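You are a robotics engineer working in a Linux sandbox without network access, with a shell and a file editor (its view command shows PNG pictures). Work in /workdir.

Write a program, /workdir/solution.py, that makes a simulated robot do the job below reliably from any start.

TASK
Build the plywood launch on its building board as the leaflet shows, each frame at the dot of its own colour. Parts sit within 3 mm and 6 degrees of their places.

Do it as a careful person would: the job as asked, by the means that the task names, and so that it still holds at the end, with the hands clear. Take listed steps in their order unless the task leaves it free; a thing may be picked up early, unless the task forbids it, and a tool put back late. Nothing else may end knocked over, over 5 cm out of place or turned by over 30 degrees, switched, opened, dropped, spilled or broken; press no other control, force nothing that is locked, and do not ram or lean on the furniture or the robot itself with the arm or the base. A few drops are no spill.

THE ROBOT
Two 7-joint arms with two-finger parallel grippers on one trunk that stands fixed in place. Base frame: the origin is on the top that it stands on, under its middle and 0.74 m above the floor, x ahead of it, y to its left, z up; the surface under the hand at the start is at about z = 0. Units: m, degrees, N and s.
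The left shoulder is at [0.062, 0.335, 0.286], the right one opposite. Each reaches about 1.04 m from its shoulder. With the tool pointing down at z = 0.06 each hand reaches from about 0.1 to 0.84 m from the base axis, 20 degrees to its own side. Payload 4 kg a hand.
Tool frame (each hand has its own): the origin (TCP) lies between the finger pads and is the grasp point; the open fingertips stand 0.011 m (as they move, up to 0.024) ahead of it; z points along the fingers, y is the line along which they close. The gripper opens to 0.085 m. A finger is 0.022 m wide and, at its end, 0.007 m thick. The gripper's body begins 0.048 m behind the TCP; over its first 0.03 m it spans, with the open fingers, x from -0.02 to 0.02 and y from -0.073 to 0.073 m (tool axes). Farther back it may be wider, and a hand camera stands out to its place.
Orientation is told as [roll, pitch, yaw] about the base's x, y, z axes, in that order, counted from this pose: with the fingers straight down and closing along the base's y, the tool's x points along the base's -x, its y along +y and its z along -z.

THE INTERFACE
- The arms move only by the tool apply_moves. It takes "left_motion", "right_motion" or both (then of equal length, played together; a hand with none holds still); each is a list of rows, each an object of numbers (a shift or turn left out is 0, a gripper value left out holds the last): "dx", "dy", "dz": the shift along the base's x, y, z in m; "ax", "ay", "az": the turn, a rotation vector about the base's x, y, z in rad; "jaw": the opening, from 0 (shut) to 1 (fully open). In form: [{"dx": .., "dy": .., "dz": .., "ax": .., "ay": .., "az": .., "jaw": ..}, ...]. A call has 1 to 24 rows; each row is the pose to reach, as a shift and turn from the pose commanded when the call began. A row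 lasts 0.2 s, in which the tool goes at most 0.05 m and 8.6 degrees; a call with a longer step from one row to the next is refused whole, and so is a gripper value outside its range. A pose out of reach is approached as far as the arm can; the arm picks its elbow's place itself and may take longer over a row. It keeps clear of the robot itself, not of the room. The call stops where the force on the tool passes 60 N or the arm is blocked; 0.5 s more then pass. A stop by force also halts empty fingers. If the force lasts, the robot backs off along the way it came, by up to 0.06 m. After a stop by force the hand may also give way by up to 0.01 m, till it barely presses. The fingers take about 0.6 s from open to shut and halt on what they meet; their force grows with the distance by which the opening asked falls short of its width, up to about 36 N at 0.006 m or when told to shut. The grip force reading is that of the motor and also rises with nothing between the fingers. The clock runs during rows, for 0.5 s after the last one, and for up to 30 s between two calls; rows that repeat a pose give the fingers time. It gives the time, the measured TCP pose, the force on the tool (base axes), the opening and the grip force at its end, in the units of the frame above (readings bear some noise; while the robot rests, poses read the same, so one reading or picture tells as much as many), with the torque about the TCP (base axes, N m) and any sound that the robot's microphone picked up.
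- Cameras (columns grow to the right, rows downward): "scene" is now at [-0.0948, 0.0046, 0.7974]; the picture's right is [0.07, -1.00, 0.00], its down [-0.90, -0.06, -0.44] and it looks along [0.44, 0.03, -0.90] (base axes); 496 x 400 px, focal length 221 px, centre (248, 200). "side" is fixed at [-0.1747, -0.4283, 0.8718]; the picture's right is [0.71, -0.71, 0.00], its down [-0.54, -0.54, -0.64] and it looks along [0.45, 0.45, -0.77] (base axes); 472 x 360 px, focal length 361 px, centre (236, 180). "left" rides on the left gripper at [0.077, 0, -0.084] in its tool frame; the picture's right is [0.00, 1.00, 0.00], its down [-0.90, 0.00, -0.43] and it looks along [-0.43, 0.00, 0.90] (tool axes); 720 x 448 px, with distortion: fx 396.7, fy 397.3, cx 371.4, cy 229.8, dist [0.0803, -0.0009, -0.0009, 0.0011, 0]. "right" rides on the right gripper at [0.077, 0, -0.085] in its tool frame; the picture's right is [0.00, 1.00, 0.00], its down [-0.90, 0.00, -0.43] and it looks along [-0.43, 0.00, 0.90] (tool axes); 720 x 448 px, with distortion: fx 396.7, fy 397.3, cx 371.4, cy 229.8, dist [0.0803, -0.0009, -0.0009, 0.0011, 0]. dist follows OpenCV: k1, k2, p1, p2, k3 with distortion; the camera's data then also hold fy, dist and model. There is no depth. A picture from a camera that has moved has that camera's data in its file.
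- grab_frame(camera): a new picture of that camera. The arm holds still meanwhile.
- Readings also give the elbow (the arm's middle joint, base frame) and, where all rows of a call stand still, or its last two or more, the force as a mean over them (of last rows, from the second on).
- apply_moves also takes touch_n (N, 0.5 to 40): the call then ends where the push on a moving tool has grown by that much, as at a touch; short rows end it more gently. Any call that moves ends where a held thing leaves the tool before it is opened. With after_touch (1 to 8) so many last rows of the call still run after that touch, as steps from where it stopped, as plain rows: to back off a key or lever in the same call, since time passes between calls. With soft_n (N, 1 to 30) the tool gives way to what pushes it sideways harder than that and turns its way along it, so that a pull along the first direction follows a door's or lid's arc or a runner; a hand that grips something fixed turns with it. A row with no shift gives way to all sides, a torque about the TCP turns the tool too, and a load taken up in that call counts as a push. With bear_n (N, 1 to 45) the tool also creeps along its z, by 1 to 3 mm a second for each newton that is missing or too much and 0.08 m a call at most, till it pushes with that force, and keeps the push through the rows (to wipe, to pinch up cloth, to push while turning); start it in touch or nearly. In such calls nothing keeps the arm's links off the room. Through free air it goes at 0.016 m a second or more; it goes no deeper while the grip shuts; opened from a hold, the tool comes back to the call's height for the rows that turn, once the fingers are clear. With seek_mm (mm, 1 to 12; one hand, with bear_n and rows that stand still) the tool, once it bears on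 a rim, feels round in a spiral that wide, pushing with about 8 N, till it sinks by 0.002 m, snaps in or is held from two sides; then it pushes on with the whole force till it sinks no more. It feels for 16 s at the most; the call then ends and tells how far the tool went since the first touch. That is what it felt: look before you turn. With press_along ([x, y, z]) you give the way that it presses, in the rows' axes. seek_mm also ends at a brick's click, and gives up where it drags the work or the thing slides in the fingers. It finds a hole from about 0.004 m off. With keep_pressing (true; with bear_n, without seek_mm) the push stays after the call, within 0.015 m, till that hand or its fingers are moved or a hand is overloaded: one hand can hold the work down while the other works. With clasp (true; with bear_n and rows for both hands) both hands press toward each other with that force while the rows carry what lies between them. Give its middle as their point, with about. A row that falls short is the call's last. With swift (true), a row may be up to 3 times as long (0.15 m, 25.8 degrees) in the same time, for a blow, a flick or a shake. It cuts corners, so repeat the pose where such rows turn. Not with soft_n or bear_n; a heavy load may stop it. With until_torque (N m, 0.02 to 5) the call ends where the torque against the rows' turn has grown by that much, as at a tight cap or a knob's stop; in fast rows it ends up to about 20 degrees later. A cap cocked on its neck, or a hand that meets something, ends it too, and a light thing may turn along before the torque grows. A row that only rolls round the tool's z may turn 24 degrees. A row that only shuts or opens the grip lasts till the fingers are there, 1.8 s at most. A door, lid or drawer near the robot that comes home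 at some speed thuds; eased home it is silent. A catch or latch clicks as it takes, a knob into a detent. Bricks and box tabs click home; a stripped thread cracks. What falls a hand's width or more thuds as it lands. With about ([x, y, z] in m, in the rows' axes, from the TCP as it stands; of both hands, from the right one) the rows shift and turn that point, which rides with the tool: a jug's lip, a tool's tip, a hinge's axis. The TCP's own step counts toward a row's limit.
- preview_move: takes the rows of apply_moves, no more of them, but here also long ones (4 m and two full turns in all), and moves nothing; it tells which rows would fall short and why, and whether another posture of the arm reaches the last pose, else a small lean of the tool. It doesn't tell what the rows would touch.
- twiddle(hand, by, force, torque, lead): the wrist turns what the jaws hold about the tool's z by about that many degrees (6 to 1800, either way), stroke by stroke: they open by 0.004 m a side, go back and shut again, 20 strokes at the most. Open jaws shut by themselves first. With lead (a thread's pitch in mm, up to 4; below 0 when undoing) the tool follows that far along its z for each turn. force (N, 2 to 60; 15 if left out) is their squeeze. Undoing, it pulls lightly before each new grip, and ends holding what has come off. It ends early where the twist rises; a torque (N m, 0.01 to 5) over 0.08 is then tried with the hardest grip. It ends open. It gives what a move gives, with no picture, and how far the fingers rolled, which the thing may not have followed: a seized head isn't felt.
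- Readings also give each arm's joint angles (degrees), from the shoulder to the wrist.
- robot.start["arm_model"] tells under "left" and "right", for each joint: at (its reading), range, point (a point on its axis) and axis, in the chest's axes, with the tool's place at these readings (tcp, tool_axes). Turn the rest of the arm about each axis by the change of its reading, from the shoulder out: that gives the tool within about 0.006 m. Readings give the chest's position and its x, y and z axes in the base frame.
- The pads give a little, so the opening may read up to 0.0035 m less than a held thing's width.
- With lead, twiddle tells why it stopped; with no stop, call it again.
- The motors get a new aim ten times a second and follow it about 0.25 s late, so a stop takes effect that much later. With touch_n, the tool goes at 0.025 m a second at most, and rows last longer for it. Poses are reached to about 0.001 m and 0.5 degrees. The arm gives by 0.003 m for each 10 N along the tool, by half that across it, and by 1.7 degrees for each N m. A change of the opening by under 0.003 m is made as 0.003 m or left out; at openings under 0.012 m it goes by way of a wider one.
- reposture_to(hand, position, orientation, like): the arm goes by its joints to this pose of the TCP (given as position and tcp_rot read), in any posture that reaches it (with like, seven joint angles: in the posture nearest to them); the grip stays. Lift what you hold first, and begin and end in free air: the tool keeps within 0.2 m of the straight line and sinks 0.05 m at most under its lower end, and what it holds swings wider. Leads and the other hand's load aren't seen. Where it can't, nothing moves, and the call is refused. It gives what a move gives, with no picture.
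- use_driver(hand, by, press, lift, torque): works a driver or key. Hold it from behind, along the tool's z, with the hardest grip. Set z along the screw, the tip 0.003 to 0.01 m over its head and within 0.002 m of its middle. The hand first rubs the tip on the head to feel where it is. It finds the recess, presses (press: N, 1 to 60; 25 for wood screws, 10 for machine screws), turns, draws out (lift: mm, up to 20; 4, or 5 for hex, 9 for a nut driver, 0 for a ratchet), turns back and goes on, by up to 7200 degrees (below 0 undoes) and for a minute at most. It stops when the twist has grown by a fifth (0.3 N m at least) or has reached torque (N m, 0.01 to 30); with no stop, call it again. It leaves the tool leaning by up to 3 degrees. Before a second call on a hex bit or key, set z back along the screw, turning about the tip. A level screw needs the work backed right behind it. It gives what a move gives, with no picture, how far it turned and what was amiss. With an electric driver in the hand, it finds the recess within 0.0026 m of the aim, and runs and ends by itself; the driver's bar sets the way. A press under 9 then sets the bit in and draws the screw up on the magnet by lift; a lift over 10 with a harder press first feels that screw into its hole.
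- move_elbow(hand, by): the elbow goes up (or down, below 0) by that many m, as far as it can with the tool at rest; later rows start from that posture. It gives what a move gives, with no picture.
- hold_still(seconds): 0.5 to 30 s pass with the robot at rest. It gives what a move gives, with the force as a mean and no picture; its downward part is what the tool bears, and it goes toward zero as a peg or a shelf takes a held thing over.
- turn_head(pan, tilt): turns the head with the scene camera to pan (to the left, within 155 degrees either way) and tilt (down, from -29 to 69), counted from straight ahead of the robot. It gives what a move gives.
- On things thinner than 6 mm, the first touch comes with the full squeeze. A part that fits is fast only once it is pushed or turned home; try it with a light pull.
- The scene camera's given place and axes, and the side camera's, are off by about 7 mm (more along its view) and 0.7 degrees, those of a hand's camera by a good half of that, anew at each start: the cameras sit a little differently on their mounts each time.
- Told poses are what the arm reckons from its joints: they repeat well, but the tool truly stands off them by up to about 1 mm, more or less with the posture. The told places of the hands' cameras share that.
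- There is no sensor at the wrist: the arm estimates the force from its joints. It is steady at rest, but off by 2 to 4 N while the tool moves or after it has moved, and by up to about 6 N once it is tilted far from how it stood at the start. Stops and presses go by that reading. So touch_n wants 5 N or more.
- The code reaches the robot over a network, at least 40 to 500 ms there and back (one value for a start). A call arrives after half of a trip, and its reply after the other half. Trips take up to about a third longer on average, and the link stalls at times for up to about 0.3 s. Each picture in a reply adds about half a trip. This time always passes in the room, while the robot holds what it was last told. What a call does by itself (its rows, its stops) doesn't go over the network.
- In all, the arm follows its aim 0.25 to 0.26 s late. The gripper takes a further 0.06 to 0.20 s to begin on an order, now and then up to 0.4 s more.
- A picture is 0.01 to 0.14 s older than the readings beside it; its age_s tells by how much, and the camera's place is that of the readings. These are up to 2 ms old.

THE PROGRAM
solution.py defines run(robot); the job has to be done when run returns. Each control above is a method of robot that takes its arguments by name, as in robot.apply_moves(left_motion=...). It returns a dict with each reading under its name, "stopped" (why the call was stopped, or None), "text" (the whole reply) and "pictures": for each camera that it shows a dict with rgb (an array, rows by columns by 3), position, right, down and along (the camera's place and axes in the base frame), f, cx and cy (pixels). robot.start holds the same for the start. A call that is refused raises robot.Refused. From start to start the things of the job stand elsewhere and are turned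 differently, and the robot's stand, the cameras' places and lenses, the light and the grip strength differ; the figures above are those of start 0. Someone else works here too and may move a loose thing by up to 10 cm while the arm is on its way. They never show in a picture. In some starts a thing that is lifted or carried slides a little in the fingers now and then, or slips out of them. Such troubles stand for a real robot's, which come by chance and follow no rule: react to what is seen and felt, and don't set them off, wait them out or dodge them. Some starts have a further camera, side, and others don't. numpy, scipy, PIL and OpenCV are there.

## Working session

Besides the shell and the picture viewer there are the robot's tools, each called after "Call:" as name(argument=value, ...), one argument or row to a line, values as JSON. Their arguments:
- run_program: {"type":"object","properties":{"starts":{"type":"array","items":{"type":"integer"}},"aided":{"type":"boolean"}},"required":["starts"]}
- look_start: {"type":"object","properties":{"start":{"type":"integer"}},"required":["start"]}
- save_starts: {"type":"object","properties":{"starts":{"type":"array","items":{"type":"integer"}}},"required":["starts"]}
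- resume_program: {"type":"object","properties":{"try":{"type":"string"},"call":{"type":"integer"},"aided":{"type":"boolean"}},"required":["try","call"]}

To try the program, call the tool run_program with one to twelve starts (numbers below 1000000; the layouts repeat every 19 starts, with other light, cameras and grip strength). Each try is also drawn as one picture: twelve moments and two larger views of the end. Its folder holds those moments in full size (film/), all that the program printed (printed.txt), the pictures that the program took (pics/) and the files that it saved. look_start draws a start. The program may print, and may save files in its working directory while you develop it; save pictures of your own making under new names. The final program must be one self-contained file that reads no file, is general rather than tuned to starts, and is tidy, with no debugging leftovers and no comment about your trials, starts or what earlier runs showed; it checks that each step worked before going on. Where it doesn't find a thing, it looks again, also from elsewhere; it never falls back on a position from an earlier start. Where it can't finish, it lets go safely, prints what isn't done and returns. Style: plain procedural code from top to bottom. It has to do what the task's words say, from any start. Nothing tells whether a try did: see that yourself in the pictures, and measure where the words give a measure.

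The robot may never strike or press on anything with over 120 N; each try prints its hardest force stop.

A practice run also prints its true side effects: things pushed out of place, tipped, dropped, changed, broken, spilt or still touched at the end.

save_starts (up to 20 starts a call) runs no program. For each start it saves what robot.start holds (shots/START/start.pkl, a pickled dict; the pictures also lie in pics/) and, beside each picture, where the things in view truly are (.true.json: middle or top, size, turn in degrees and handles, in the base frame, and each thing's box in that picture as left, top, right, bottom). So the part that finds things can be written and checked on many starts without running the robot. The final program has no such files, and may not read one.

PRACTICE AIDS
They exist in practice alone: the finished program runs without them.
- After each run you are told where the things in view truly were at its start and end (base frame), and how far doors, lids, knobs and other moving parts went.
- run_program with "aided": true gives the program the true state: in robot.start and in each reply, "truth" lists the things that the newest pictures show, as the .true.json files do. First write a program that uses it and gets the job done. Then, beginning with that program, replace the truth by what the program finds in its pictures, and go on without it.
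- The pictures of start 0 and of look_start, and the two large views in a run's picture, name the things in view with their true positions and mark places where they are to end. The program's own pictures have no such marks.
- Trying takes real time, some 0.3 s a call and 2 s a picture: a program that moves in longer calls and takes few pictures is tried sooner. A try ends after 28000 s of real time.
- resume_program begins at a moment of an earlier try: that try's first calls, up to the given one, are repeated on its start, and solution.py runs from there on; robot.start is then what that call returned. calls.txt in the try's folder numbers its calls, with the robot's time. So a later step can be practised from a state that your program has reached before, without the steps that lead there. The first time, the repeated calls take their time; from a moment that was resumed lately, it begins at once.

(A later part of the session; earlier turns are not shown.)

```bash
cd /workdir; grep -vE "view|held \[|close|down|watch" runs/014*/notes.txt | cut -c1-140
```

```text
 287  543 === part 7 saddle call 287 real 0
 287  543 grip saddle right cost 1.5 [0.0 0.0 31.8 | 0.0 0.0 0.0] (0.0238, 0.0398)
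 296  564 shut 0.024 26.7 [3.1, 2.0, -0.3]
 311  591  miss [  1.5   0.6  17.2   0.4 -26.5  -1.7]
 316  596  miss [-0.2  0.5 17.4 -1.   5.4  5.3]
 320  603  in None [0.3 0.4 -0.1 | -0.1 0.2 -0.2] [0.5, -0.5, 6.3]
 322  603  gap 0.1
 326  609  done saddle [-0.8 0.2 -0.4 | 0.2 0.2 -0.7] 0.92 true-est [-0.7 -0.7 0.3 | 0.8]
 327  614 === part 8 saddle call 327 real 41
 327  614 grip saddle left cost 1.0 [0.0 0.0 31.8 | 0.0 0.0 0.0] (0.0238, 0.0398)
 338  637 shut 0.024 26.4 [1.2, 1.0, 0.7]
 353  661  miss [-0.5 -0.5 17.3 -1.9 -2.2 10.4]
 357  668  in None [-0.3 0.2 -0.5 | 0.4 0.5 0.1] [1.3, -0.3, 3.7]
 359  668  gap -0.4
 363  675  done saddle [0.6 -0.0 -0.1 | -0.0 0.9 -179.8] 0.93 true-est [-0.4 -0.4 0.1 | -0.1]
 364  681 === part 9 stringer call 364 real 78
 364  681 grip stringer right cost 1.2 [-25.0 0.0 31.0 | 0.0 0.0 180.0] (0.004, 0.02)
 374  703 shut 0.004 22.9 [3.1, 2.6, -1.3]
 388  721  miss [-0.1 -0.8 18.6 -2.9  6.3 -1.7]
 392  729  in None [0.4 -0.2 0.5 | -0.3 0.6 0.0] [1.6, 0.2, 7.1]
 394  729  gap 0.3
 398  735  done stringer [0.2 0.5 -0.0 | -0.1 0.2 179.9] 0.85 true-est [-0.9 -0.8 -0.0 | 0.2]
 399  741 === part 10 stringer call 399 real 113
 399  741 grip stringer right cost 3.2 [75.0 0.0 31.0 | 0.0 0.0 180.0] (0.004, 0.02)
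 407  756 shut 0.004 22.7 [3.4, 2.5, -1.6]
 421  787  miss [  0.7   0.   17.9 -11.6  -1.2   4.7]
 425  794  in None [-1.0 0.9 -0.1 | -0.1 -0.1 -0.1] [2.3, 0.5, 5.3]
 427  794  gap -2.0
 431  801  done stringer [-0.1 0.2 -0.5 | 0.3 -0.2 0.0] 0.88 true-est [-0.7 0.0 0.4 | 0.1]
 432  807 === part 11 aft deck call 432 real 151
 432  807 grip aft deck right cost 0.5 [10.5 0.0 29.8 | 0.0 0.0 0.0] (0.0318, 0.0478)
 440  828 shut 0.032 26.9 [3.3, 3.4, -1.6]
 454  847  miss [-0.1  0.3  9.4 -2.1  8.  -5. ]
 458  854  in None [-0.5 0.0 -0.3 | -0.0 0.3 0.3] [3.3, 0.9, 5.4]
 460  854  gap -0.2
 464  860  done aft deck [-0.5 -0.4 0.2 | 0.0 0.1 0.3] 0.79 true-est [-0.2 0.0 -0.2 | -0.1]
 465  866 === part 12 fore deck call 465 real 183
 465  866 grip fore deck right cost 0.7 [-18.5 0.0 29.4 | 0.0 0.0 180.0] (0.0362, 0.0522)
 471  874 TROUBLE the fore deck isn't where it was
 481  903 spot fore deck 0.68 [368.4 395.2 -0.0 | -0.0 -0.1 101.3]
 481  903 grip fore deck right cost 2.0 [-18.5 0.0 28.6 | 0.0 0.0 90.0] (0.042, 0.058)
 489  926 shut 0.0432 26.3 [1.8, 2.2, -0.7]
 490  928 LOST stopped in row 4 ( 0.0244 [665.7 -218.0 53.0 | -179.4 0.1 -79.1]
 490  928 TROUBLE the fore deck slipped out of the fingers
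```

```bash
cd /workdir && ls && wc -l p*.py dev.py kin.py mk.py build_dev.sh && cat build_dev.sh mk.py p0_dev.py
```

```text
ba.py
build_dev.sh
cache
core.py
dev.py
ex.py
kin.py
lib0.py
m_survey.py
mk.py
mont.py
p0_dev.py
p1_camera.py
p2_shapes.py
p2b_parts.py
p3_fit.py
p4_arm.py
p5_see.py
p6_find.py
p7_survey.py
p8_pick.py
p9_place.py
pics
runs
shots
solution.py
start0
t1.py
t2.py
t3.py
t4.py
t5.py
t6.py
t7.py
t8.py
view
   88 p0_dev.py
  110 p1_camera.py
  130 p2_shapes.py
  148 p2b_parts.py
   92 p3_fit.py
  390 p4_arm.py
   89 p5_see.py
  132 p6_find.py
  144 p7_survey.py
  195 p8_pick.py
  185 p9_place.py
  146 dev.py
   46 kin.py
    9 mk.py
    1 build_dev.sh
 1905 total
cat p1_camera.py p2_shapes.py p2b_parts.py p3_fit.py $(ls p[4-9]*.py 2>/dev/null) p0_dev.py > core.py
"""mk.py [until=K] [from=RUN:K]  -> solution.py (dev build); prints the call to resume from"""
import sys,os,base64,pickle,glob
os.system('sh build_dev.sh'); s=open('core.py').read()
o=dict(a.split('=') for a in sys.argv[1:])
if 'until' in o: s+='\nDEV["until"]=%s\n'%o['until']
if 'from' in o:
    r,k=o['from'].split(':'); d=glob.glob('runs/%s*'%r)[0]; b=open(f'{d}/state_{k}.pkl','rb').read()
    s+='\nDEV["state"]=%r\n'%base64.b64encode(b).decode(); print(d,'call',pickle.loads(b)[0])
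open('solution.py','w').write(s)


# ---------------------------------------------------------------- development aids
import pickle as _pickle, time as _time, os as _os, base64 as _b64
np.set_printoptions(suppress=True, linewidth=200)
DEV = {"calls": 0, "kept": [], "truth": None, "until": None, "state": None, "lines": [], "t0": _time.time()}
_KIND = {'plywood keel': 'keel', 'ballast saddle': 'saddle', 'deck stringer': 'stringer', 'wheelhouse roof': 'roof', 'ship funnel': 'funnel'}


class Counted:
    def __init__(self, robot):
        self.robot, self.Refused = robot, robot.Refused

    def __getattr__(self, name):
        def call(**k):
            DEV["calls"] += 1
            r = getattr(self.robot, name)(**k)
            DEV["pics"] = DEV.get("pics", 0) + (name == "grab_frame")
            if r.get("truth"):
                DEV["truth"] = r["truth"]
            return r
        return call


def note(*a):
    DEV["lines"].append("%4d %4.0f " % (DEV["calls"], cell["reading"]["t"]) + " ".join(x[:18] if str(x).startswith("stopped in") else str(x) for x in a))
    open("notes.txt", "a").write(DEV["lines"][-1] + "\n")


def brief(T):
    return "[%.1f %.1f %.1f | %.1f %.1f %.1f]" % (*T[:3, 3] * 1e3, *Rotation.from_matrix(T[:3, :3]).as_euler("xyz", degrees=True))


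def true_error(kind, T):
    t = DEV["truth"]
    if isinstance(t, dict):
        t = t.get("things", [x for v in t.values() if isinstance(v, list) for x in v])
    c = [x for x in t or [] if isinstance(x, dict) and _KIND.get(x["name"], x["name"].replace(" dot", "")) == kind]
    if not c:
        return ""
    x = min(c, key=lambda x: np.linalg.norm(np.array(x["centre"]) - T[:3, 3]))
    return "true-est [%.1f %.1f %.1f | %.1f]" % (*(np.array([*x["centre"][:2], x["foot_top_z"][0]]) - T[:3, 3]) * 1e3, (x["yaw"] - heading(T) + 90) % 180 - 90)


def keep(view, things, name):
    names = {id(m): k for k, m in SHAPES.items()}
    DEV["kept"].append({"name": name, "call": DEV["calls"], "view": {k: view[k] for k in ("camera", "told", "pose", "K", "dist", "tool", "opening")},
                        "n": view["n"], "things": [(names[id(m)], T) for m, T in things],
                        "hands": {h: (opening(h), tool_pose(h)) for h in HANDS}})


class Enough(Trouble):
    pass


def state():
    names = {id(m): k for k, m in SHAPES.items()}
    s = {k: v for k, v in cell.items() if k not in ("robot", "reading")}
    s["start"] = {k: v for k, v in cell["start"].items() if k not in ("pictures", "truth")}
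    s["fixtures"] = [(names[id(m)], T) for m, T in cell["fixtures"]]
    return s


def checkpoint(thing):
    k = [t is thing for t in cell["things"]].index(True)
    if not thing["home"]:
        _pickle.dump((DEV["calls"], state()), open("state_%d.pkl" % k, "wb"))
        note("=== part", k, thing["kind"], "call", DEV["calls"], "real %.0f" % (_time.time() - DEV["t0"]))
    if DEV["until"] is not None and k >= DEV["until"]:
        raise Enough("enough")


def resumed():
    cell["robot"] = Counted(cell["robot"])
    if DEV["state"] is None:
        return False
    DEV["calls"], s = _pickle.loads(_b64.b64decode(DEV["state"]))
    cell.update(s)
    cell["fixtures"] = [(SHAPES[k], T) for k, T in s["fixtures"]]
    for thing, (kind, x, y, z) in zip(cell["things"], BUILD):
        thing["seat"] = shift(x * MM, y * MM, z * MM)
    return True


def finish():
    _pickle.dump((DEV.get("pics", 0), DEV["kept"]), open("kept.pkl", "wb"))
    _pickle.dump((DEV["calls"], state()), open("state_end.pkl", "wb"))
    print("t", cell["reading"]["t"], "calls", DEV["calls"], "real %.0f" % (_time.time() - DEV["t0"]))
```

```bash
cd /workdir && cat p1_camera.py p2_shapes.py
```

```text
import functools
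import heapq

import cv2
import numpy as np
from scipy.optimize import least_squares
from scipy.spatial.distance import cdist
from scipy.spatial.transform import Rotation

MM = 0.001
UP = np.array([0.0, 0.0, 1.0])


# ---------------------------------------------------------------- poses (4 x 4 matrices)

def pose(position=(0, 0, 0), rotation=None):
    T = np.eye(4)
    T[:3, 3] = position
    if rotation is not None:
        T[:3, :3] = rotation
    return T


def shift(x=0.0, y=0.0, z=0.0):
    return pose((x, y, z))


def turn(axis, degrees):
    return pose(rotation=Rotation.from_euler(axis, degrees, degrees=True).as_matrix())


def nudge(six):
    """The pose of a shift (m) and a rotation vector (rad)."""
    return pose(six[:3], Rotation.from_rotvec(six[3:]).as_matrix())


def six_of(T):
    return np.r_[T[:3, 3], Rotation.from_matrix(T[:3, :3]).as_rotvec()]


def inv(T):
    return pose(-T[:3, :3].T @ T[:3, 3], T[:3, :3].T)


def carry(T, points):
    return np.asarray(points, float) @ T[:3, :3].T + T[:3, 3]


def length(v):
    return np.sqrt(np.einsum("...i,...i", v, v))


def least(v):
    """The smallest along a short last axis."""
    return functools.reduce(np.minimum, np.moveaxis(v, -1, 0))


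def unit(v):
    return v / (length(v)[..., None] + 1e-12)


def heading(T):
    return np.degrees(np.arctan2(T[1, 0], T[0, 0]))


def difference(A, B):
    """Distance (m) and angle (degrees) between two poses."""
    six = six_of(inv(A) @ B)
    return np.linalg.norm(six[:3]), np.degrees(np.linalg.norm(six[3:]))


# ---------------------------------------------------------------- cameras

def project(view, points):
    """Pixels of points in the base frame; what is behind or far beside the camera lands far outside."""
    c = carry(inv(view["pose"]), points)
    z = np.maximum(c[..., 2], 1e-4)
    x, y = np.clip(c[..., 0] / z, -2, 2), np.clip(c[..., 1] / z, -2, 2)
    k1, k2, p1, p2, k3 = view["dist"]
    r2 = np.minimum(x * x + y * y, 2.5)
    radial = 1 + r2 * (k1 + r2 * (k2 + r2 * k3))
    u = x * radial + 2 * p1 * x * y + p2 * (r2 + 2 * x * x)
    v = y * radial + p1 * (r2 + 2 * y * y) + 2 * p2 * x * y
    pixels = np.stack([u * view["K"][0, 0] + view["K"][0, 2], v * view["K"][1, 1] + view["K"][1, 2]], -1)
    pixels[c[..., 2] < 0.01] = -9999
    return pixels


def rays(view, pixels):
    flat = cv2.undistortPoints(np.asarray(pixels, float).reshape(-1, 1, 2), view["K"], view["dist"]).reshape(-1, 2)
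    return np.c_[flat, np.ones(len(flat))] @ view["pose"][:3, :3].T


def at_height(view, pixels, z):
    d, eye = rays(view, pixels), view["pose"][:3, 3]
    return eye + d * ((z - eye[2]) / np.minimum(d[:, 2], -1e-6))[:, None]


def sample(image, pixels):
    shape = pixels.shape[:-1]
    grid = pixels.reshape(-1, shape[-1], 2).astype(np.float32)
    out = [cv2.remap(image, grid[i:i + 30000], None, cv2.INTER_LINEAR, borderMode=cv2.BORDER_REPLICATE)
           for i in range(0, len(grid), 30000)]
    return np.concatenate(out).reshape(shape + image.shape[2:])


def in_picture(view, pixels, margin=0):
    h, w = view["rgb"].shape[:2]
    return ((pixels[..., 0] >= margin) & (pixels[..., 0] <= w - 1 - margin)
            & (pixels[..., 1] >= margin + 2) & (pixels[..., 1] <= h - 1 - margin))


# ---------------------------------------------------------------- shapes (sizes in mm)

def box(x0, x1, y0, y1):
    return [(x0, y0), (x1, y0), (x1, y1), (x0, y1)]


def ring(radius, x=0, y=0):
    return [(x + radius * np.cos(a), y + radius * np.sin(a)) for a in np.linspace(0, 2 * np.pi, 28, endpoint=False)]


def prism(loops, z0, z1, place=np.eye(4)):
    """Outlines (the first outside, the others holes) drawn out from z0 to z1. With z0 == z1 it is a print."""
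    return {"loops": [np.array(loop, float) * MM for loop in loops], "z": (z0 * MM, z1 * MM), "place": place}


def along_x(loops, x0, x1):
    """A prism whose outline is given as (y, z)."""
    return prism(loops, x0, x1, turn("z", 90) @ turn("x", 90))


def along_y(loops, y0, y1):
    """A prism whose outline is given as (x, z)."""
    return prism(loops, -y1, -y0, turn("x", 90))


def mirrored(half):
    """An outline that is the same on both sides of its second axis, from its half."""
    return half + [(-a, b) for a, b in reversed(half) if a]


def shape(prisms, step=1.5, unseen=()):
    """Solids, and points along their edges. The unseen prisms are solid but add no edges."""
    rows, solids = [], []

    def add_edge(a, b, place, left=np.zeros(3), right=np.zeros(3)):
        count = max(1, int(round(length(b - a) / (step * MM))))
        points = carry(place, a + np.outer((np.arange(count) + 0.5) / count, b - a))
        rows.extend(np.c_[points, np.tile((np.array([unit(b - a), left, right]) @ place[:3, :3].T).ravel(), (count, 1))])

    for item in prisms:
        z0, z1 = item["z"]
        for loop in item["loops"]:
            for before, here, after in zip(np.roll(loop, 1, 0), loop, np.roll(loop, -1, 0)):
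                for z in {z0, z1}:
                    add_edge(np.r_[here, z], np.r_[after, z], item["place"])
                if z1 > z0:
                    sides = [np.cross(unit(np.r_[d, 0]), UP) for d in (here - before, after - here)]
                    add_edge(np.r_[here, z0], np.r_[here, z1], item["place"], *(sides if sides[0] @ sides[1] > 0.9 else []))
    for item in list(prisms) + list(unseen):
        if item["z"][1] > item["z"][0]:
            solids.append({"into": inv(item["place"]), "z": item["z"], "from": np.concatenate(item["loops"]),
                           "to": np.concatenate([np.roll(loop, -1, 0) for loop in item["loops"]]),
                           "faces": [[carry(item["place"], np.c_[loop, np.full(len(loop), z)]) for loop in item["loops"]] for z in item["z"]]})
    rows = np.array(rows).reshape(-1, 12)
    skin = [rows[:, :3]]
    for solid in solids:
        grid = np.stack(np.meshgrid(*map(np.arange, solid["from"].min(0), solid["from"].max(0), [0.006] * 2)), -1).reshape(-1, 2)
        grid = grid[within(solid, grid)]
        skin += [carry(inv(solid["into"]), np.c_[grid, np.full(len(grid), z)]) for z in solid["z"]]
    return {"points": rows[:, :3], "tangents": rows[:, 3:6], "sides": (rows[:, 6:9], rows[:, 9:]), "solids": solids,
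            "skin": np.concatenate(skin)}


def merged(things):
    """One shape of several, given as (shape, pose)."""
    def directions(pick):
        return np.concatenate([pick(model) @ T[:3, :3].T for model, T in things])

    return {"points": np.concatenate([carry(T, model["points"]) for model, T in things]),
            "tangents": directions(lambda model: model["tangents"]),
            "sides": (directions(lambda model: model["sides"][0]), directions(lambda model: model["sides"][1])),
            "solids": [{**solid, "into": solid["into"] @ inv(T)} for model, T in things for solid in model["solids"]]}


def within(solid, flat):
    a, b = solid["from"], solid["to"]
    x, y = flat[:, :1], flat[:, 1:2]
    spans = (a[:, 1] > y) != (b[:, 1] > y)
    slope = (b[:, 0] - a[:, 0]) / np.where(a[:, 1] == b[:, 1], 1, b[:, 1] - a[:, 1])
    return (spans & (x < a[:, 0] + (y - a[:, 1]) * slope)).sum(1) % 2 == 1


def hidden(eye, points, things):
    """Which of the points lie, seen from the eye, behind any of the things, given as (shape, pose)."""
    def side(p, q, r):
        return (q[..., 0] - p[..., 0]) * (r[..., 1] - p[..., 1]) > (q[..., 1] - p[..., 1]) * (r[..., 0] - p[..., 0])

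    out = np.zeros(len(points), bool)
    points = points + 0.5 * MM * unit(eye - points)
    for model, T in things:
        for solid in model["solids"]:
            into = solid["into"] @ inv(T)
            e = carry(into, eye)
            d = carry(into, points) - e
            ends = (np.array(solid["z"]) - e[2]) / np.where(abs(d[:, 2:]) < 1e-9, 1e-9, d[:, 2:])
            t0, t1 = np.maximum(least(ends), 0), np.minimum(-least(-ends), 1)
            p, q = e[:2] + t0[:, None] * d[:, :2], e[:2] + t1[:, None] * d[:, :2]
            a, b = solid["from"], solid["to"]
            near = np.flatnonzero(~out & (t0 < t1) & (least(np.minimum(np.maximum(p, q) - a.min(0), a.max(0) - np.minimum(p, q))) > 0))
            if len(near):
                p, q = p[near, None], q[near, None]
                crosses = (side(p, q, a) != side(p, q, b)) & (side(a, b, p) != side(a, b, q))
                out[near] = crosses.any(1) | within(solid, p[:, 0])
    return out


def paint(mask, solids, to_pixels):
    """Fills the outlines of solids in a mask."""
    for solid in solids:
        lower, upper = [[np.round(to_pixels(loop) * 8).astype(np.int32) for loop in face] for face in solid["faces"]]
        if min(loop.min() for loop in lower + upper) > -9999 * 8:
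            for face in (lower, upper):
                cv2.fillPoly(mask, face, 1, shift=3)
            for a, b in zip(lower, upper):
                for side in np.stack([a, b, np.roll(b, 1, 0), np.roll(a, 1, 0)], 1):
                    cv2.fillConvexPoly(mask, side, 1, shift=3)
    return mask


def silhouette(view, things):
    mask = np.zeros(view["rgb"].shape[:2], np.uint8)
    for model, T in things:
        paint(mask, model["solids"], lambda points: project(view, carry(T, points)))
    return mask


def grown(mask, pixels):
    return cv2.dilate(mask, cv2.getStructuringElement(cv2.MORPH_ELLIPSE, (2 * pixels + 1,) * 2))
```

```bash
cd /workdir && cat p2b_parts.py p3_fit.py
```

```text
# ---------------------------------------------------------------- the kit
# The boat's frame: x to the bow from the red station, y to port, z up from the bench.
# A part's own frame lies the same way, with its origin under its middle.

STATIONS = {"red": 0, "orange": 50, "yellow": 100, "green": 150, "blue": 200, "purple": 247}
FRAME_WIDTHS = {"red": 70, "orange": 85.2, "yellow": 98.2, "green": 92, "blue": 77, "purple": 46}


def board_shape():
    items = [prism([box(-39.7, 309.7, -64.8, 64.8)], 0, 12)]
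    items += [prism([ring(9.8, x, -51.35)], 12.05, 12.05) for x in STATIONS.values()]
    items += [prism([box(x - 0.87, x + 0.87, -39.1, 57.2)], 12.05, 12.05) for x in STATIONS.values()]
    for x in (25, 175, 224):
        for s in (1, -1):
            items.append(along_x([[(s * 2.2, 12), (s * 10.2, 12), (s * 10.2, 27), (s * 3.7, 27), (s * 2.2, 25.5)]], x - 10, x + 10))
    items.append(along_y([[(-15.4, 12), (-15.4, 25.5), (-16.9, 27), (-23.4, 27), (-23.4, 12)]], -10, 10))
    items.append(along_y([[(260.6, 12), (275, 12), (275, 24), (266.5, 24)]], -10, 10))
    return shape(items, 2.5)


def keel_shape():
    top = []
    for x in reversed(STATIONS.values()):
        top += [(x + 4.2, 36), (x + 2.2, 34), (x + 2.2, 18), (x - 2.2, 18), (x - 2.2, 34), (x - 4.2, 36)]
    outline = [(-15, 0), (260, 0), (291, 62), (269, 62), (257, 36)] + top + [(-15, 36)]
    return shape([along_y([[(x - 138, z) for x, z in outline]], -2, 2)])


def frame_shape(colour):
    w = FRAME_WIDTHS[colour] / 2
    half = [(0, 18), (2.2, 18), (2.2, 2), (4.2, 0), (0.5 * w, 0), (0.84 * w, 18.3), (w, 46.5), (w, 62)]
    if colour != "purple":
        half += [(26.2, 62), (24.2, 60), (24.2, 52), (19.8, 52), (19.8, 60), (17.8, 62)]
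    if colour not in ("orange", "blue"):
        half += [(8, 62), (8, 67.5), (6.5, 69)]
    return shape([along_x([mirrored(half)], -2, 2)] + [along_x([ring(10, 0, 43)], x, x) for x in (-2.05, 2.05)])


def deck_shape(edge, middle, slots, extras):
    outline = [(x - middle, y) for x, y in edge] + [(x - middle, -y) for x, y in reversed(edge)]
    return shape([prism([outline] + [box(x - middle - 2.8, x - middle + 2.8, -8.6, 8.6) for x in slots], 0, 4)] + extras)


def wheelhouse_shape():
    items = [prism([box(-25, 25, -22, 22), box(-22, 22, -19, 19)], 0, 44)]
    items += [along_x([box(y - 5.6, y + 5.6, 24.5, 38)], 25.05, 25.05) for y in (-13.5, 0, 13.5)]
    items += [along_y([box(x - 6, x + 6, z, 38)], y, y) for y in (-22.05, 22.05) for x, z in ((15, 24.5), (0, 24.5), (-15, 3.5))]
    return shape(items)


def keel_rack_shape():
    return shape([prism([box(-110, 110, -60, 60)], 0, 4)]
                 + [prism([box(x - 8, x + 8, y + s * 2.8, y + s * 6.6)], 4, 22) for x in (-80, 80) for y in (-45, 0, 45) for s in (1, -1)], 2.5)


def frame_rack_shape():
    return shape([prism([box(-74, 74, -94.5, 94.5)], 0, 4)]
                 + [prism([box(x + s * 3.5, x + s * 6.7, y - 22, y + 22)], 4, 14) for x in (-52.5, 0, 52.5) for y in (-65, 65) for s in (1, -1)], 2.5)


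SHAPES = {
    "board": board_shape(),
    "keel rack": keel_rack_shape(),
    "frame rack": frame_rack_shape(),
    "mast stand": shape([prism([ring(14)], 0, 4), prism([ring(7)], 4, 22)]),
    "leaflet": shape([prism([box(-210, 210, 0, 305.5)], 0, 0, turn("x", 60.2))], 4),
    "next kit": shape([prism([box(553, 760, -52, 142)], 0, 15), prism([box(600, 642, 55, 135)], 0, 70),
                       prism([box(566, 658, -50, -14)], 0, 45), prism([box(590, 760, 170, 205)], 0, 20)], 6),
    "keel": keel_shape(),
    **{colour + " frame": frame_shape(colour) for colour in STATIONS},
    "saddle": shape([along_x([mirrored([(0, 14), (2.25, 14), (2.25, 2), (4.25, 0), (11.8, 0), (11.8, 22)])], -19.9, 19.9)]),
    "stringer": shape([along_y([mirrored([(103, 5), (105.5, 0), (113, 0), (113, 15)])], -2, 2)]),
    "aft deck": deck_shape([(-15, 35), (0, 37.5), (50, 45.6), (100, 52), (124, 52)], 54.5, (0, 100),
                           [prism([box(-12.4, 33.4, -15.9, 15.9)], 4, 17), prism([ring(6, 10.5)], 17, 31.5),
                            prism([ring(2.5, -39.5, 24)], 4, 15.3), prism([ring(2.5, -39.5, -24)], 4, 15.3)]),
    "fore deck": deck_shape([(126, 52), (150, 50.2), (200, 42.7), (247, 27.2), (293.3, 3)], 209.5, (150, 247),
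                            [prism([box(-39.5, 2.5, -18.1, 18.1)], 4, 17)]),
    "wheelhouse": wheelhouse_shape(),
    "roof": shape([prism([box(-28.5, 28.5, -25.5, 25.5)], 6, 10), prism([box(-21.5, 21.5, -18.5, 18.5)], 0, 6),
                   prism([ring(7.8), ring(3.3)], 10, 23.5)]),
    "funnel": shape([prism([ring(12), ring(6.4)], 0, 41.7), prism([ring(12)], 30, 30)]),
    "bollard": shape([prism([ring(7)], 12, 15), prism([ring(6)], 0, 12)], 1),
    "mast": shape([prism([ring(4.5)], 70, 77), prism([ring(3)], 0, 70)], 1),
}

# The parts in the leaflet's order, with their places (mm).
BUILD = ([("keel", 138, 0, 12)] + [(colour + " frame", x, 0, 12) for colour, x in STATIONS.items()]
         + [("saddle", 75, 0, 34), ("saddle", 125, 0, 34), ("stringer", 100, -22, 59), ("stringer", 100, 22, 59),
            ("aft deck", 54.5, 0, 74), ("fore deck", 209.5, 0, 74), ("funnel", 65, 0, 91), ("wheelhouse", 191, 0, 78),
            ("roof", 191, 0, 116), ("bollard", 15, -24, 78), ("bollard", 15, 24, 78), ("mast", 191, 0, 126)])

# For each part: the turn after which it is the same (0: any), how far (mm) above its place it is clear of the boat and
# how far above it it begins to fit in, and the part that it sits on, where that one has some play.
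FITS = {
    "keel": (360, 15, 15, None), **{colour + " frame": (180, 36, 36, None) for colour in STATIONS},
    "saddle": (180, 47, 14, None), "stringer": (180, 15, 15, None), "aft deck": (360, 7, 7, None), "fore deck": (360, 7, 7, None),
    "funnel": (0, 15, 15, "aft deck"), "wheelhouse": (360, 14, 14, "fore deck"), "roof": (180, 6, 6, "wheelhouse"),
    "bollard": (0, 12, 12, "aft deck"), "mast": (0, 14, 14, "roof"),
}

# Where a part is gripped: the place of the fingertips (mm), the closing line's turn from y (None: any),
# the part's width there (mm), and a cost for the less handy grips.
GRIPS = {
    "keel": [(-13, 0, 22, 0, 4, 0), (37, 0, 22, 0, 4, 1), (-63, 0, 22, 0, 4, 2)],
    **{colour + " frame": [(0, 0, 46, 90, 4, 0), (0, 0, 55, 90, 4, 0.8), (0, 14, 48, 90, 4, 1.5), (0, -14, 48, 90, 4, 1.5)] for colour in STATIONS},
    "saddle": [(0, 0, 8, 0, 23.8, 0), (0, 0, 15, 0, 23.8, 1), (0, 0, 15, 90, 39.8, 1)],
    "stringer": [(x, 0, 7, 0, 4, abs(x) / 40) for x in (25, -25, 0, 50, -50, 75, -75)],
    "aft deck": [(10.5, 0, 6.5, 0, 31.8, 0), (10.5, 0, 6.5, 90, 45.8, 0.5)],
    "fore deck": [(-18.5, 0, 6.5, 0, 36.2, 0), (-18.5, 0, 6.5, 90, 42, 0.5)],
    "wheelhouse": [(0, 0, 22, 0, 44, 0), (0, 0, 22, 90, 50, 0.3)],
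    "roof": [(0, 0, 12, None, 15.6, 0.3), (0, 0, 3, 0, 51, 0), (0, 0, 3, 90, 57, 0.2)],
    "funnel": [(0, 0, 20, None, 24, 0)],
    "bollard": [(0, 0, 4, None, 14, 0), (0, 0, 9, None, 14, 1.5)],
    "mast": [(0, 0, 30, None, 6, 0)],
}


# ---------------------------------------------------------------- the hand

TOOL_DOWN = pose(rotation=np.diag([-1.0, 1.0, -1.0]))
CAMERA_MOUNT = pose((0.077, 0, -0.0845), np.array([[0, -0.90183, -0.43209], [1, 0, 0], [0, -0.43209, 0.90183]]))
FULL_OPENING = 0.085


def fingertip(opening):
    """How far the fingertips stand ahead of the TCP."""
    return np.sqrt(0.05715 ** 2 - (opening / 2 - 0.006) ** 2) - 0.033


def hand_boxes(opening):
    """The hand as boxes (x0, x1, y0, y1, z0, z1) in the tool's frame, in mm; those that its camera can see come first."""
    y, tip = opening / 2 / MM, fingertip(opening) / MM
    finger = [(-11, 11, y, y + 7, tip - 38, tip), (-11, 11, y, y + 13, tip - 40, tip - 6),
              (-14, 14, y, y + 30, tip - 58, tip - 39), (-19.5, 19.5, y - 1, y + 13, -70, tip - 48),
              (-14, 14, y + 13, 60 + y / 3, -80, tip - 56)]
    return np.array(finger + [(a, b, -d, -c, e, f) for a, b, c, d, e, f in finger]
                    + [(-20, 20, -42, 42, -100, -48), (-38, 38, -38, 38, -170, -96), (-56, -32, -20, 20, -124, -81),
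                       (38, 98, -22, 22, -130, -81), (30, 80, -46, 46, -175, -128)])


def hand_shape(opening, boxes=10):
    return shape([], unseen=[prism([box(a - 1, b + 1, c - 0.3, d + 0.3)], e, f + 1) for a, b, c, d, e, f in hand_boxes(opening)[:boxes]])


def hand_corners(opening):
    return np.array([(x, y, z) for b in hand_boxes(opening) for x in b[:2] for y in b[2:4] for z in b[4:]]) * MM


# ---------------------------------------------------------------- fitting shapes to the edges in pictures

def edges_in_view(view, model, T, screens):
    """The numbers of a shape's edge points that the view shows, their pixels and the directions across them."""
    eye = view["pose"][:3, 3]
    points = carry(T, model["points"])
    sight = carry(inv(T), eye) - model["points"]
    outline = (model["sides"][0] * sight).sum(1) * (model["sides"][1] * sight).sum(1) <= 0
    pixels = project(view, points)
    along = project(view, carry(T, model["points"] + MM * model["tangents"])) - pixels
    seen = np.flatnonzero(outline & in_picture(view, pixels, 5) & (np.linalg.norm(along, axis=1) * np.linalg.norm(sight, axis=1) > 0.2 * MM * view["K"][0, 0]))
    seen = seen[~hidden(eye, points[seen], [(model, T)] + view["screens"] + list(screens))]
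    return seen, pixels[seen], unit(along[seen])[:, ::-1] * [1, -1]


def edge_strength(view, pixels, across, offsets):
    """How strong an edge, lying as expected, is at each offset across each pixel."""
    if "slopes" not in view:
        smooth = cv2.GaussianBlur(np.sqrt(view["rgb"].astype(np.float32) + 8) * 20, (0, 0), 0.7)
        view["slopes"] = [cv2.Scharr(smooth, -1, dx, 1 - dx, scale=1 / 32) for dx in (1, 0)]
    along = across[:, ::-1] * [1, -1]
    line = pixels[:, None] + offsets[:, None] * across[:, None]
    gx, gy = [sum(sample(slope, line + k * along[:, None]) for k in (-1.5, 0, 1.5)) / 3 for slope in view["slopes"]]
    normal = np.linalg.norm(gx * across[:, :1, None] + gy * across[:, 1:, None], axis=2)
    askew = np.linalg.norm(gx * along[:, :1, None] + gy * along[:, 1:, None], axis=2)
    return np.maximum(normal - askew, 0)


def linearise(shots, x, offsets, screens, most):
    """Edge strengths across all seen points, and how far (pixels) each point moves across its edge with each unknown."""
    strengths, rates = [np.zeros((0, len(offsets)))], [np.zeros((0, len(x)))]
    for view, model, place in shots:
        seen, pixels, across = edges_in_view(view, model, place(x), screens)
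        keep = np.unique(np.linspace(0, len(seen) - 1, min(len(seen), most)).astype(int))
        if len(keep):
            points, pixels, across = model["points"][seen[keep]], pixels[keep], across[keep]
            strengths.append(edge_strength(view, pixels, across, offsets))
            rates.append(np.stack([((project(view, carry(place(x + d), points)) - pixels) * across).sum(1) / 1e-5
                                   for d in 1e-5 * np.eye(len(x))], 1))
    return np.concatenate(strengths), np.concatenate(rates)


def search(shots, x, ranges, screens):
    """The best values of the unknowns on a grid that reaches so far about x."""
    offsets = np.arange(-80.0, 81.0)
    strength, rates = linearise(shots, x, offsets, screens, 500 // len(shots))
    if len(rates) < 10:
        return x
    sweeps = np.percentile(abs(rates), 85, axis=0) * ranges
    step = 1.0
    while np.prod(2 * np.ceil(sweeps / step) + 1) > 30000:
        step *= 1.15
    axes = [np.linspace(-r, r, 2 * int(n) + 1) if n else [0.0] for r, n in zip(ranges, np.ceil(sweeps / step))]
    grid = np.stack(np.meshgrid(*axes), -1).reshape(-1, len(x))
    merit = cv2.dilate((strength / (strength + 6)).astype(np.float32), np.ones((1, 2 * int(step / 2) + 1)))
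    merit = cv2.GaussianBlur(merit, (7, 1), 0.4 * step)
    merit[:, [0, -1]] = 0
    total = np.zeros(len(grid))
    for row, rate in zip(merit, rates):
        total += row[np.clip(grid @ rate + 80.5, 0, 160).astype(int)]
    return x + grid[np.argmax(total * (1 - 0.03 * ((grid / np.maximum(ranges, 1e-9)) ** 2).sum(1)))]


def fit(shots, spreads, ranges=None, screens=(), x=None):
    """Finds the unknowns x that lay shapes on their edges. A shot is (view, shape, function from x to the shape's pose).

    Returns x, the share of the seen edge points that lie on an edge, and their number."""
    spreads = np.array(spreads, float)
    x = np.zeros(len(spreads)) if x is None else x
    if ranges is not None:
        for part in (1, 0.3):
            x = search(shots, x, np.array(ranges, float) * part, screens)
    offsets = np.arange(-4, 4.01, 0.25)
    for reach in (2.0, 1.3, 1.0, 0.8):
        strength, rates = linearise(shots, x, offsets, screens, 700)
        if len(rates) < 10:
            return x, 0.0, len(rates)
        strength = cv2.GaussianBlur(strength, (7, 1), 1.3)
        peak = (strength[:, 1:-1] >= strength[:, :-2]) & (strength[:, 1:-1] > strength[:, 2:])
        best = 1 + np.argmax(peak * np.sqrt(strength[:, 1:-1]) * np.exp(-0.5 * (offsets[1:-1] / reach) ** 2), 1)
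        a, b, c = [strength[np.arange(len(best)), best + k] for k in (-1, 0, 1)]
        found = offsets[best] + 0.25 * np.clip((a - c) / np.minimum(2 * (a - 2 * b + c), -1e-6), -0.5, 0.5)
        trust = peak.any(1) * b ** 2 / (b ** 2 + 16)
        step = np.zeros(len(x))
        for _ in range(6):
            weight = trust / (1 + ((found - rates @ step) / (0.6 * reach)) ** 2)
            step = np.linalg.solve(rates.T @ (rates * weight[:, None]) + np.diag(spreads ** -2.0),
                                   rates.T @ (weight * found) - x / spreads ** 2)
        x = x + step
    return x, float(np.mean((abs(found - rates @ step) < 1.0) & (trust > 0.3))), len(rates)
```

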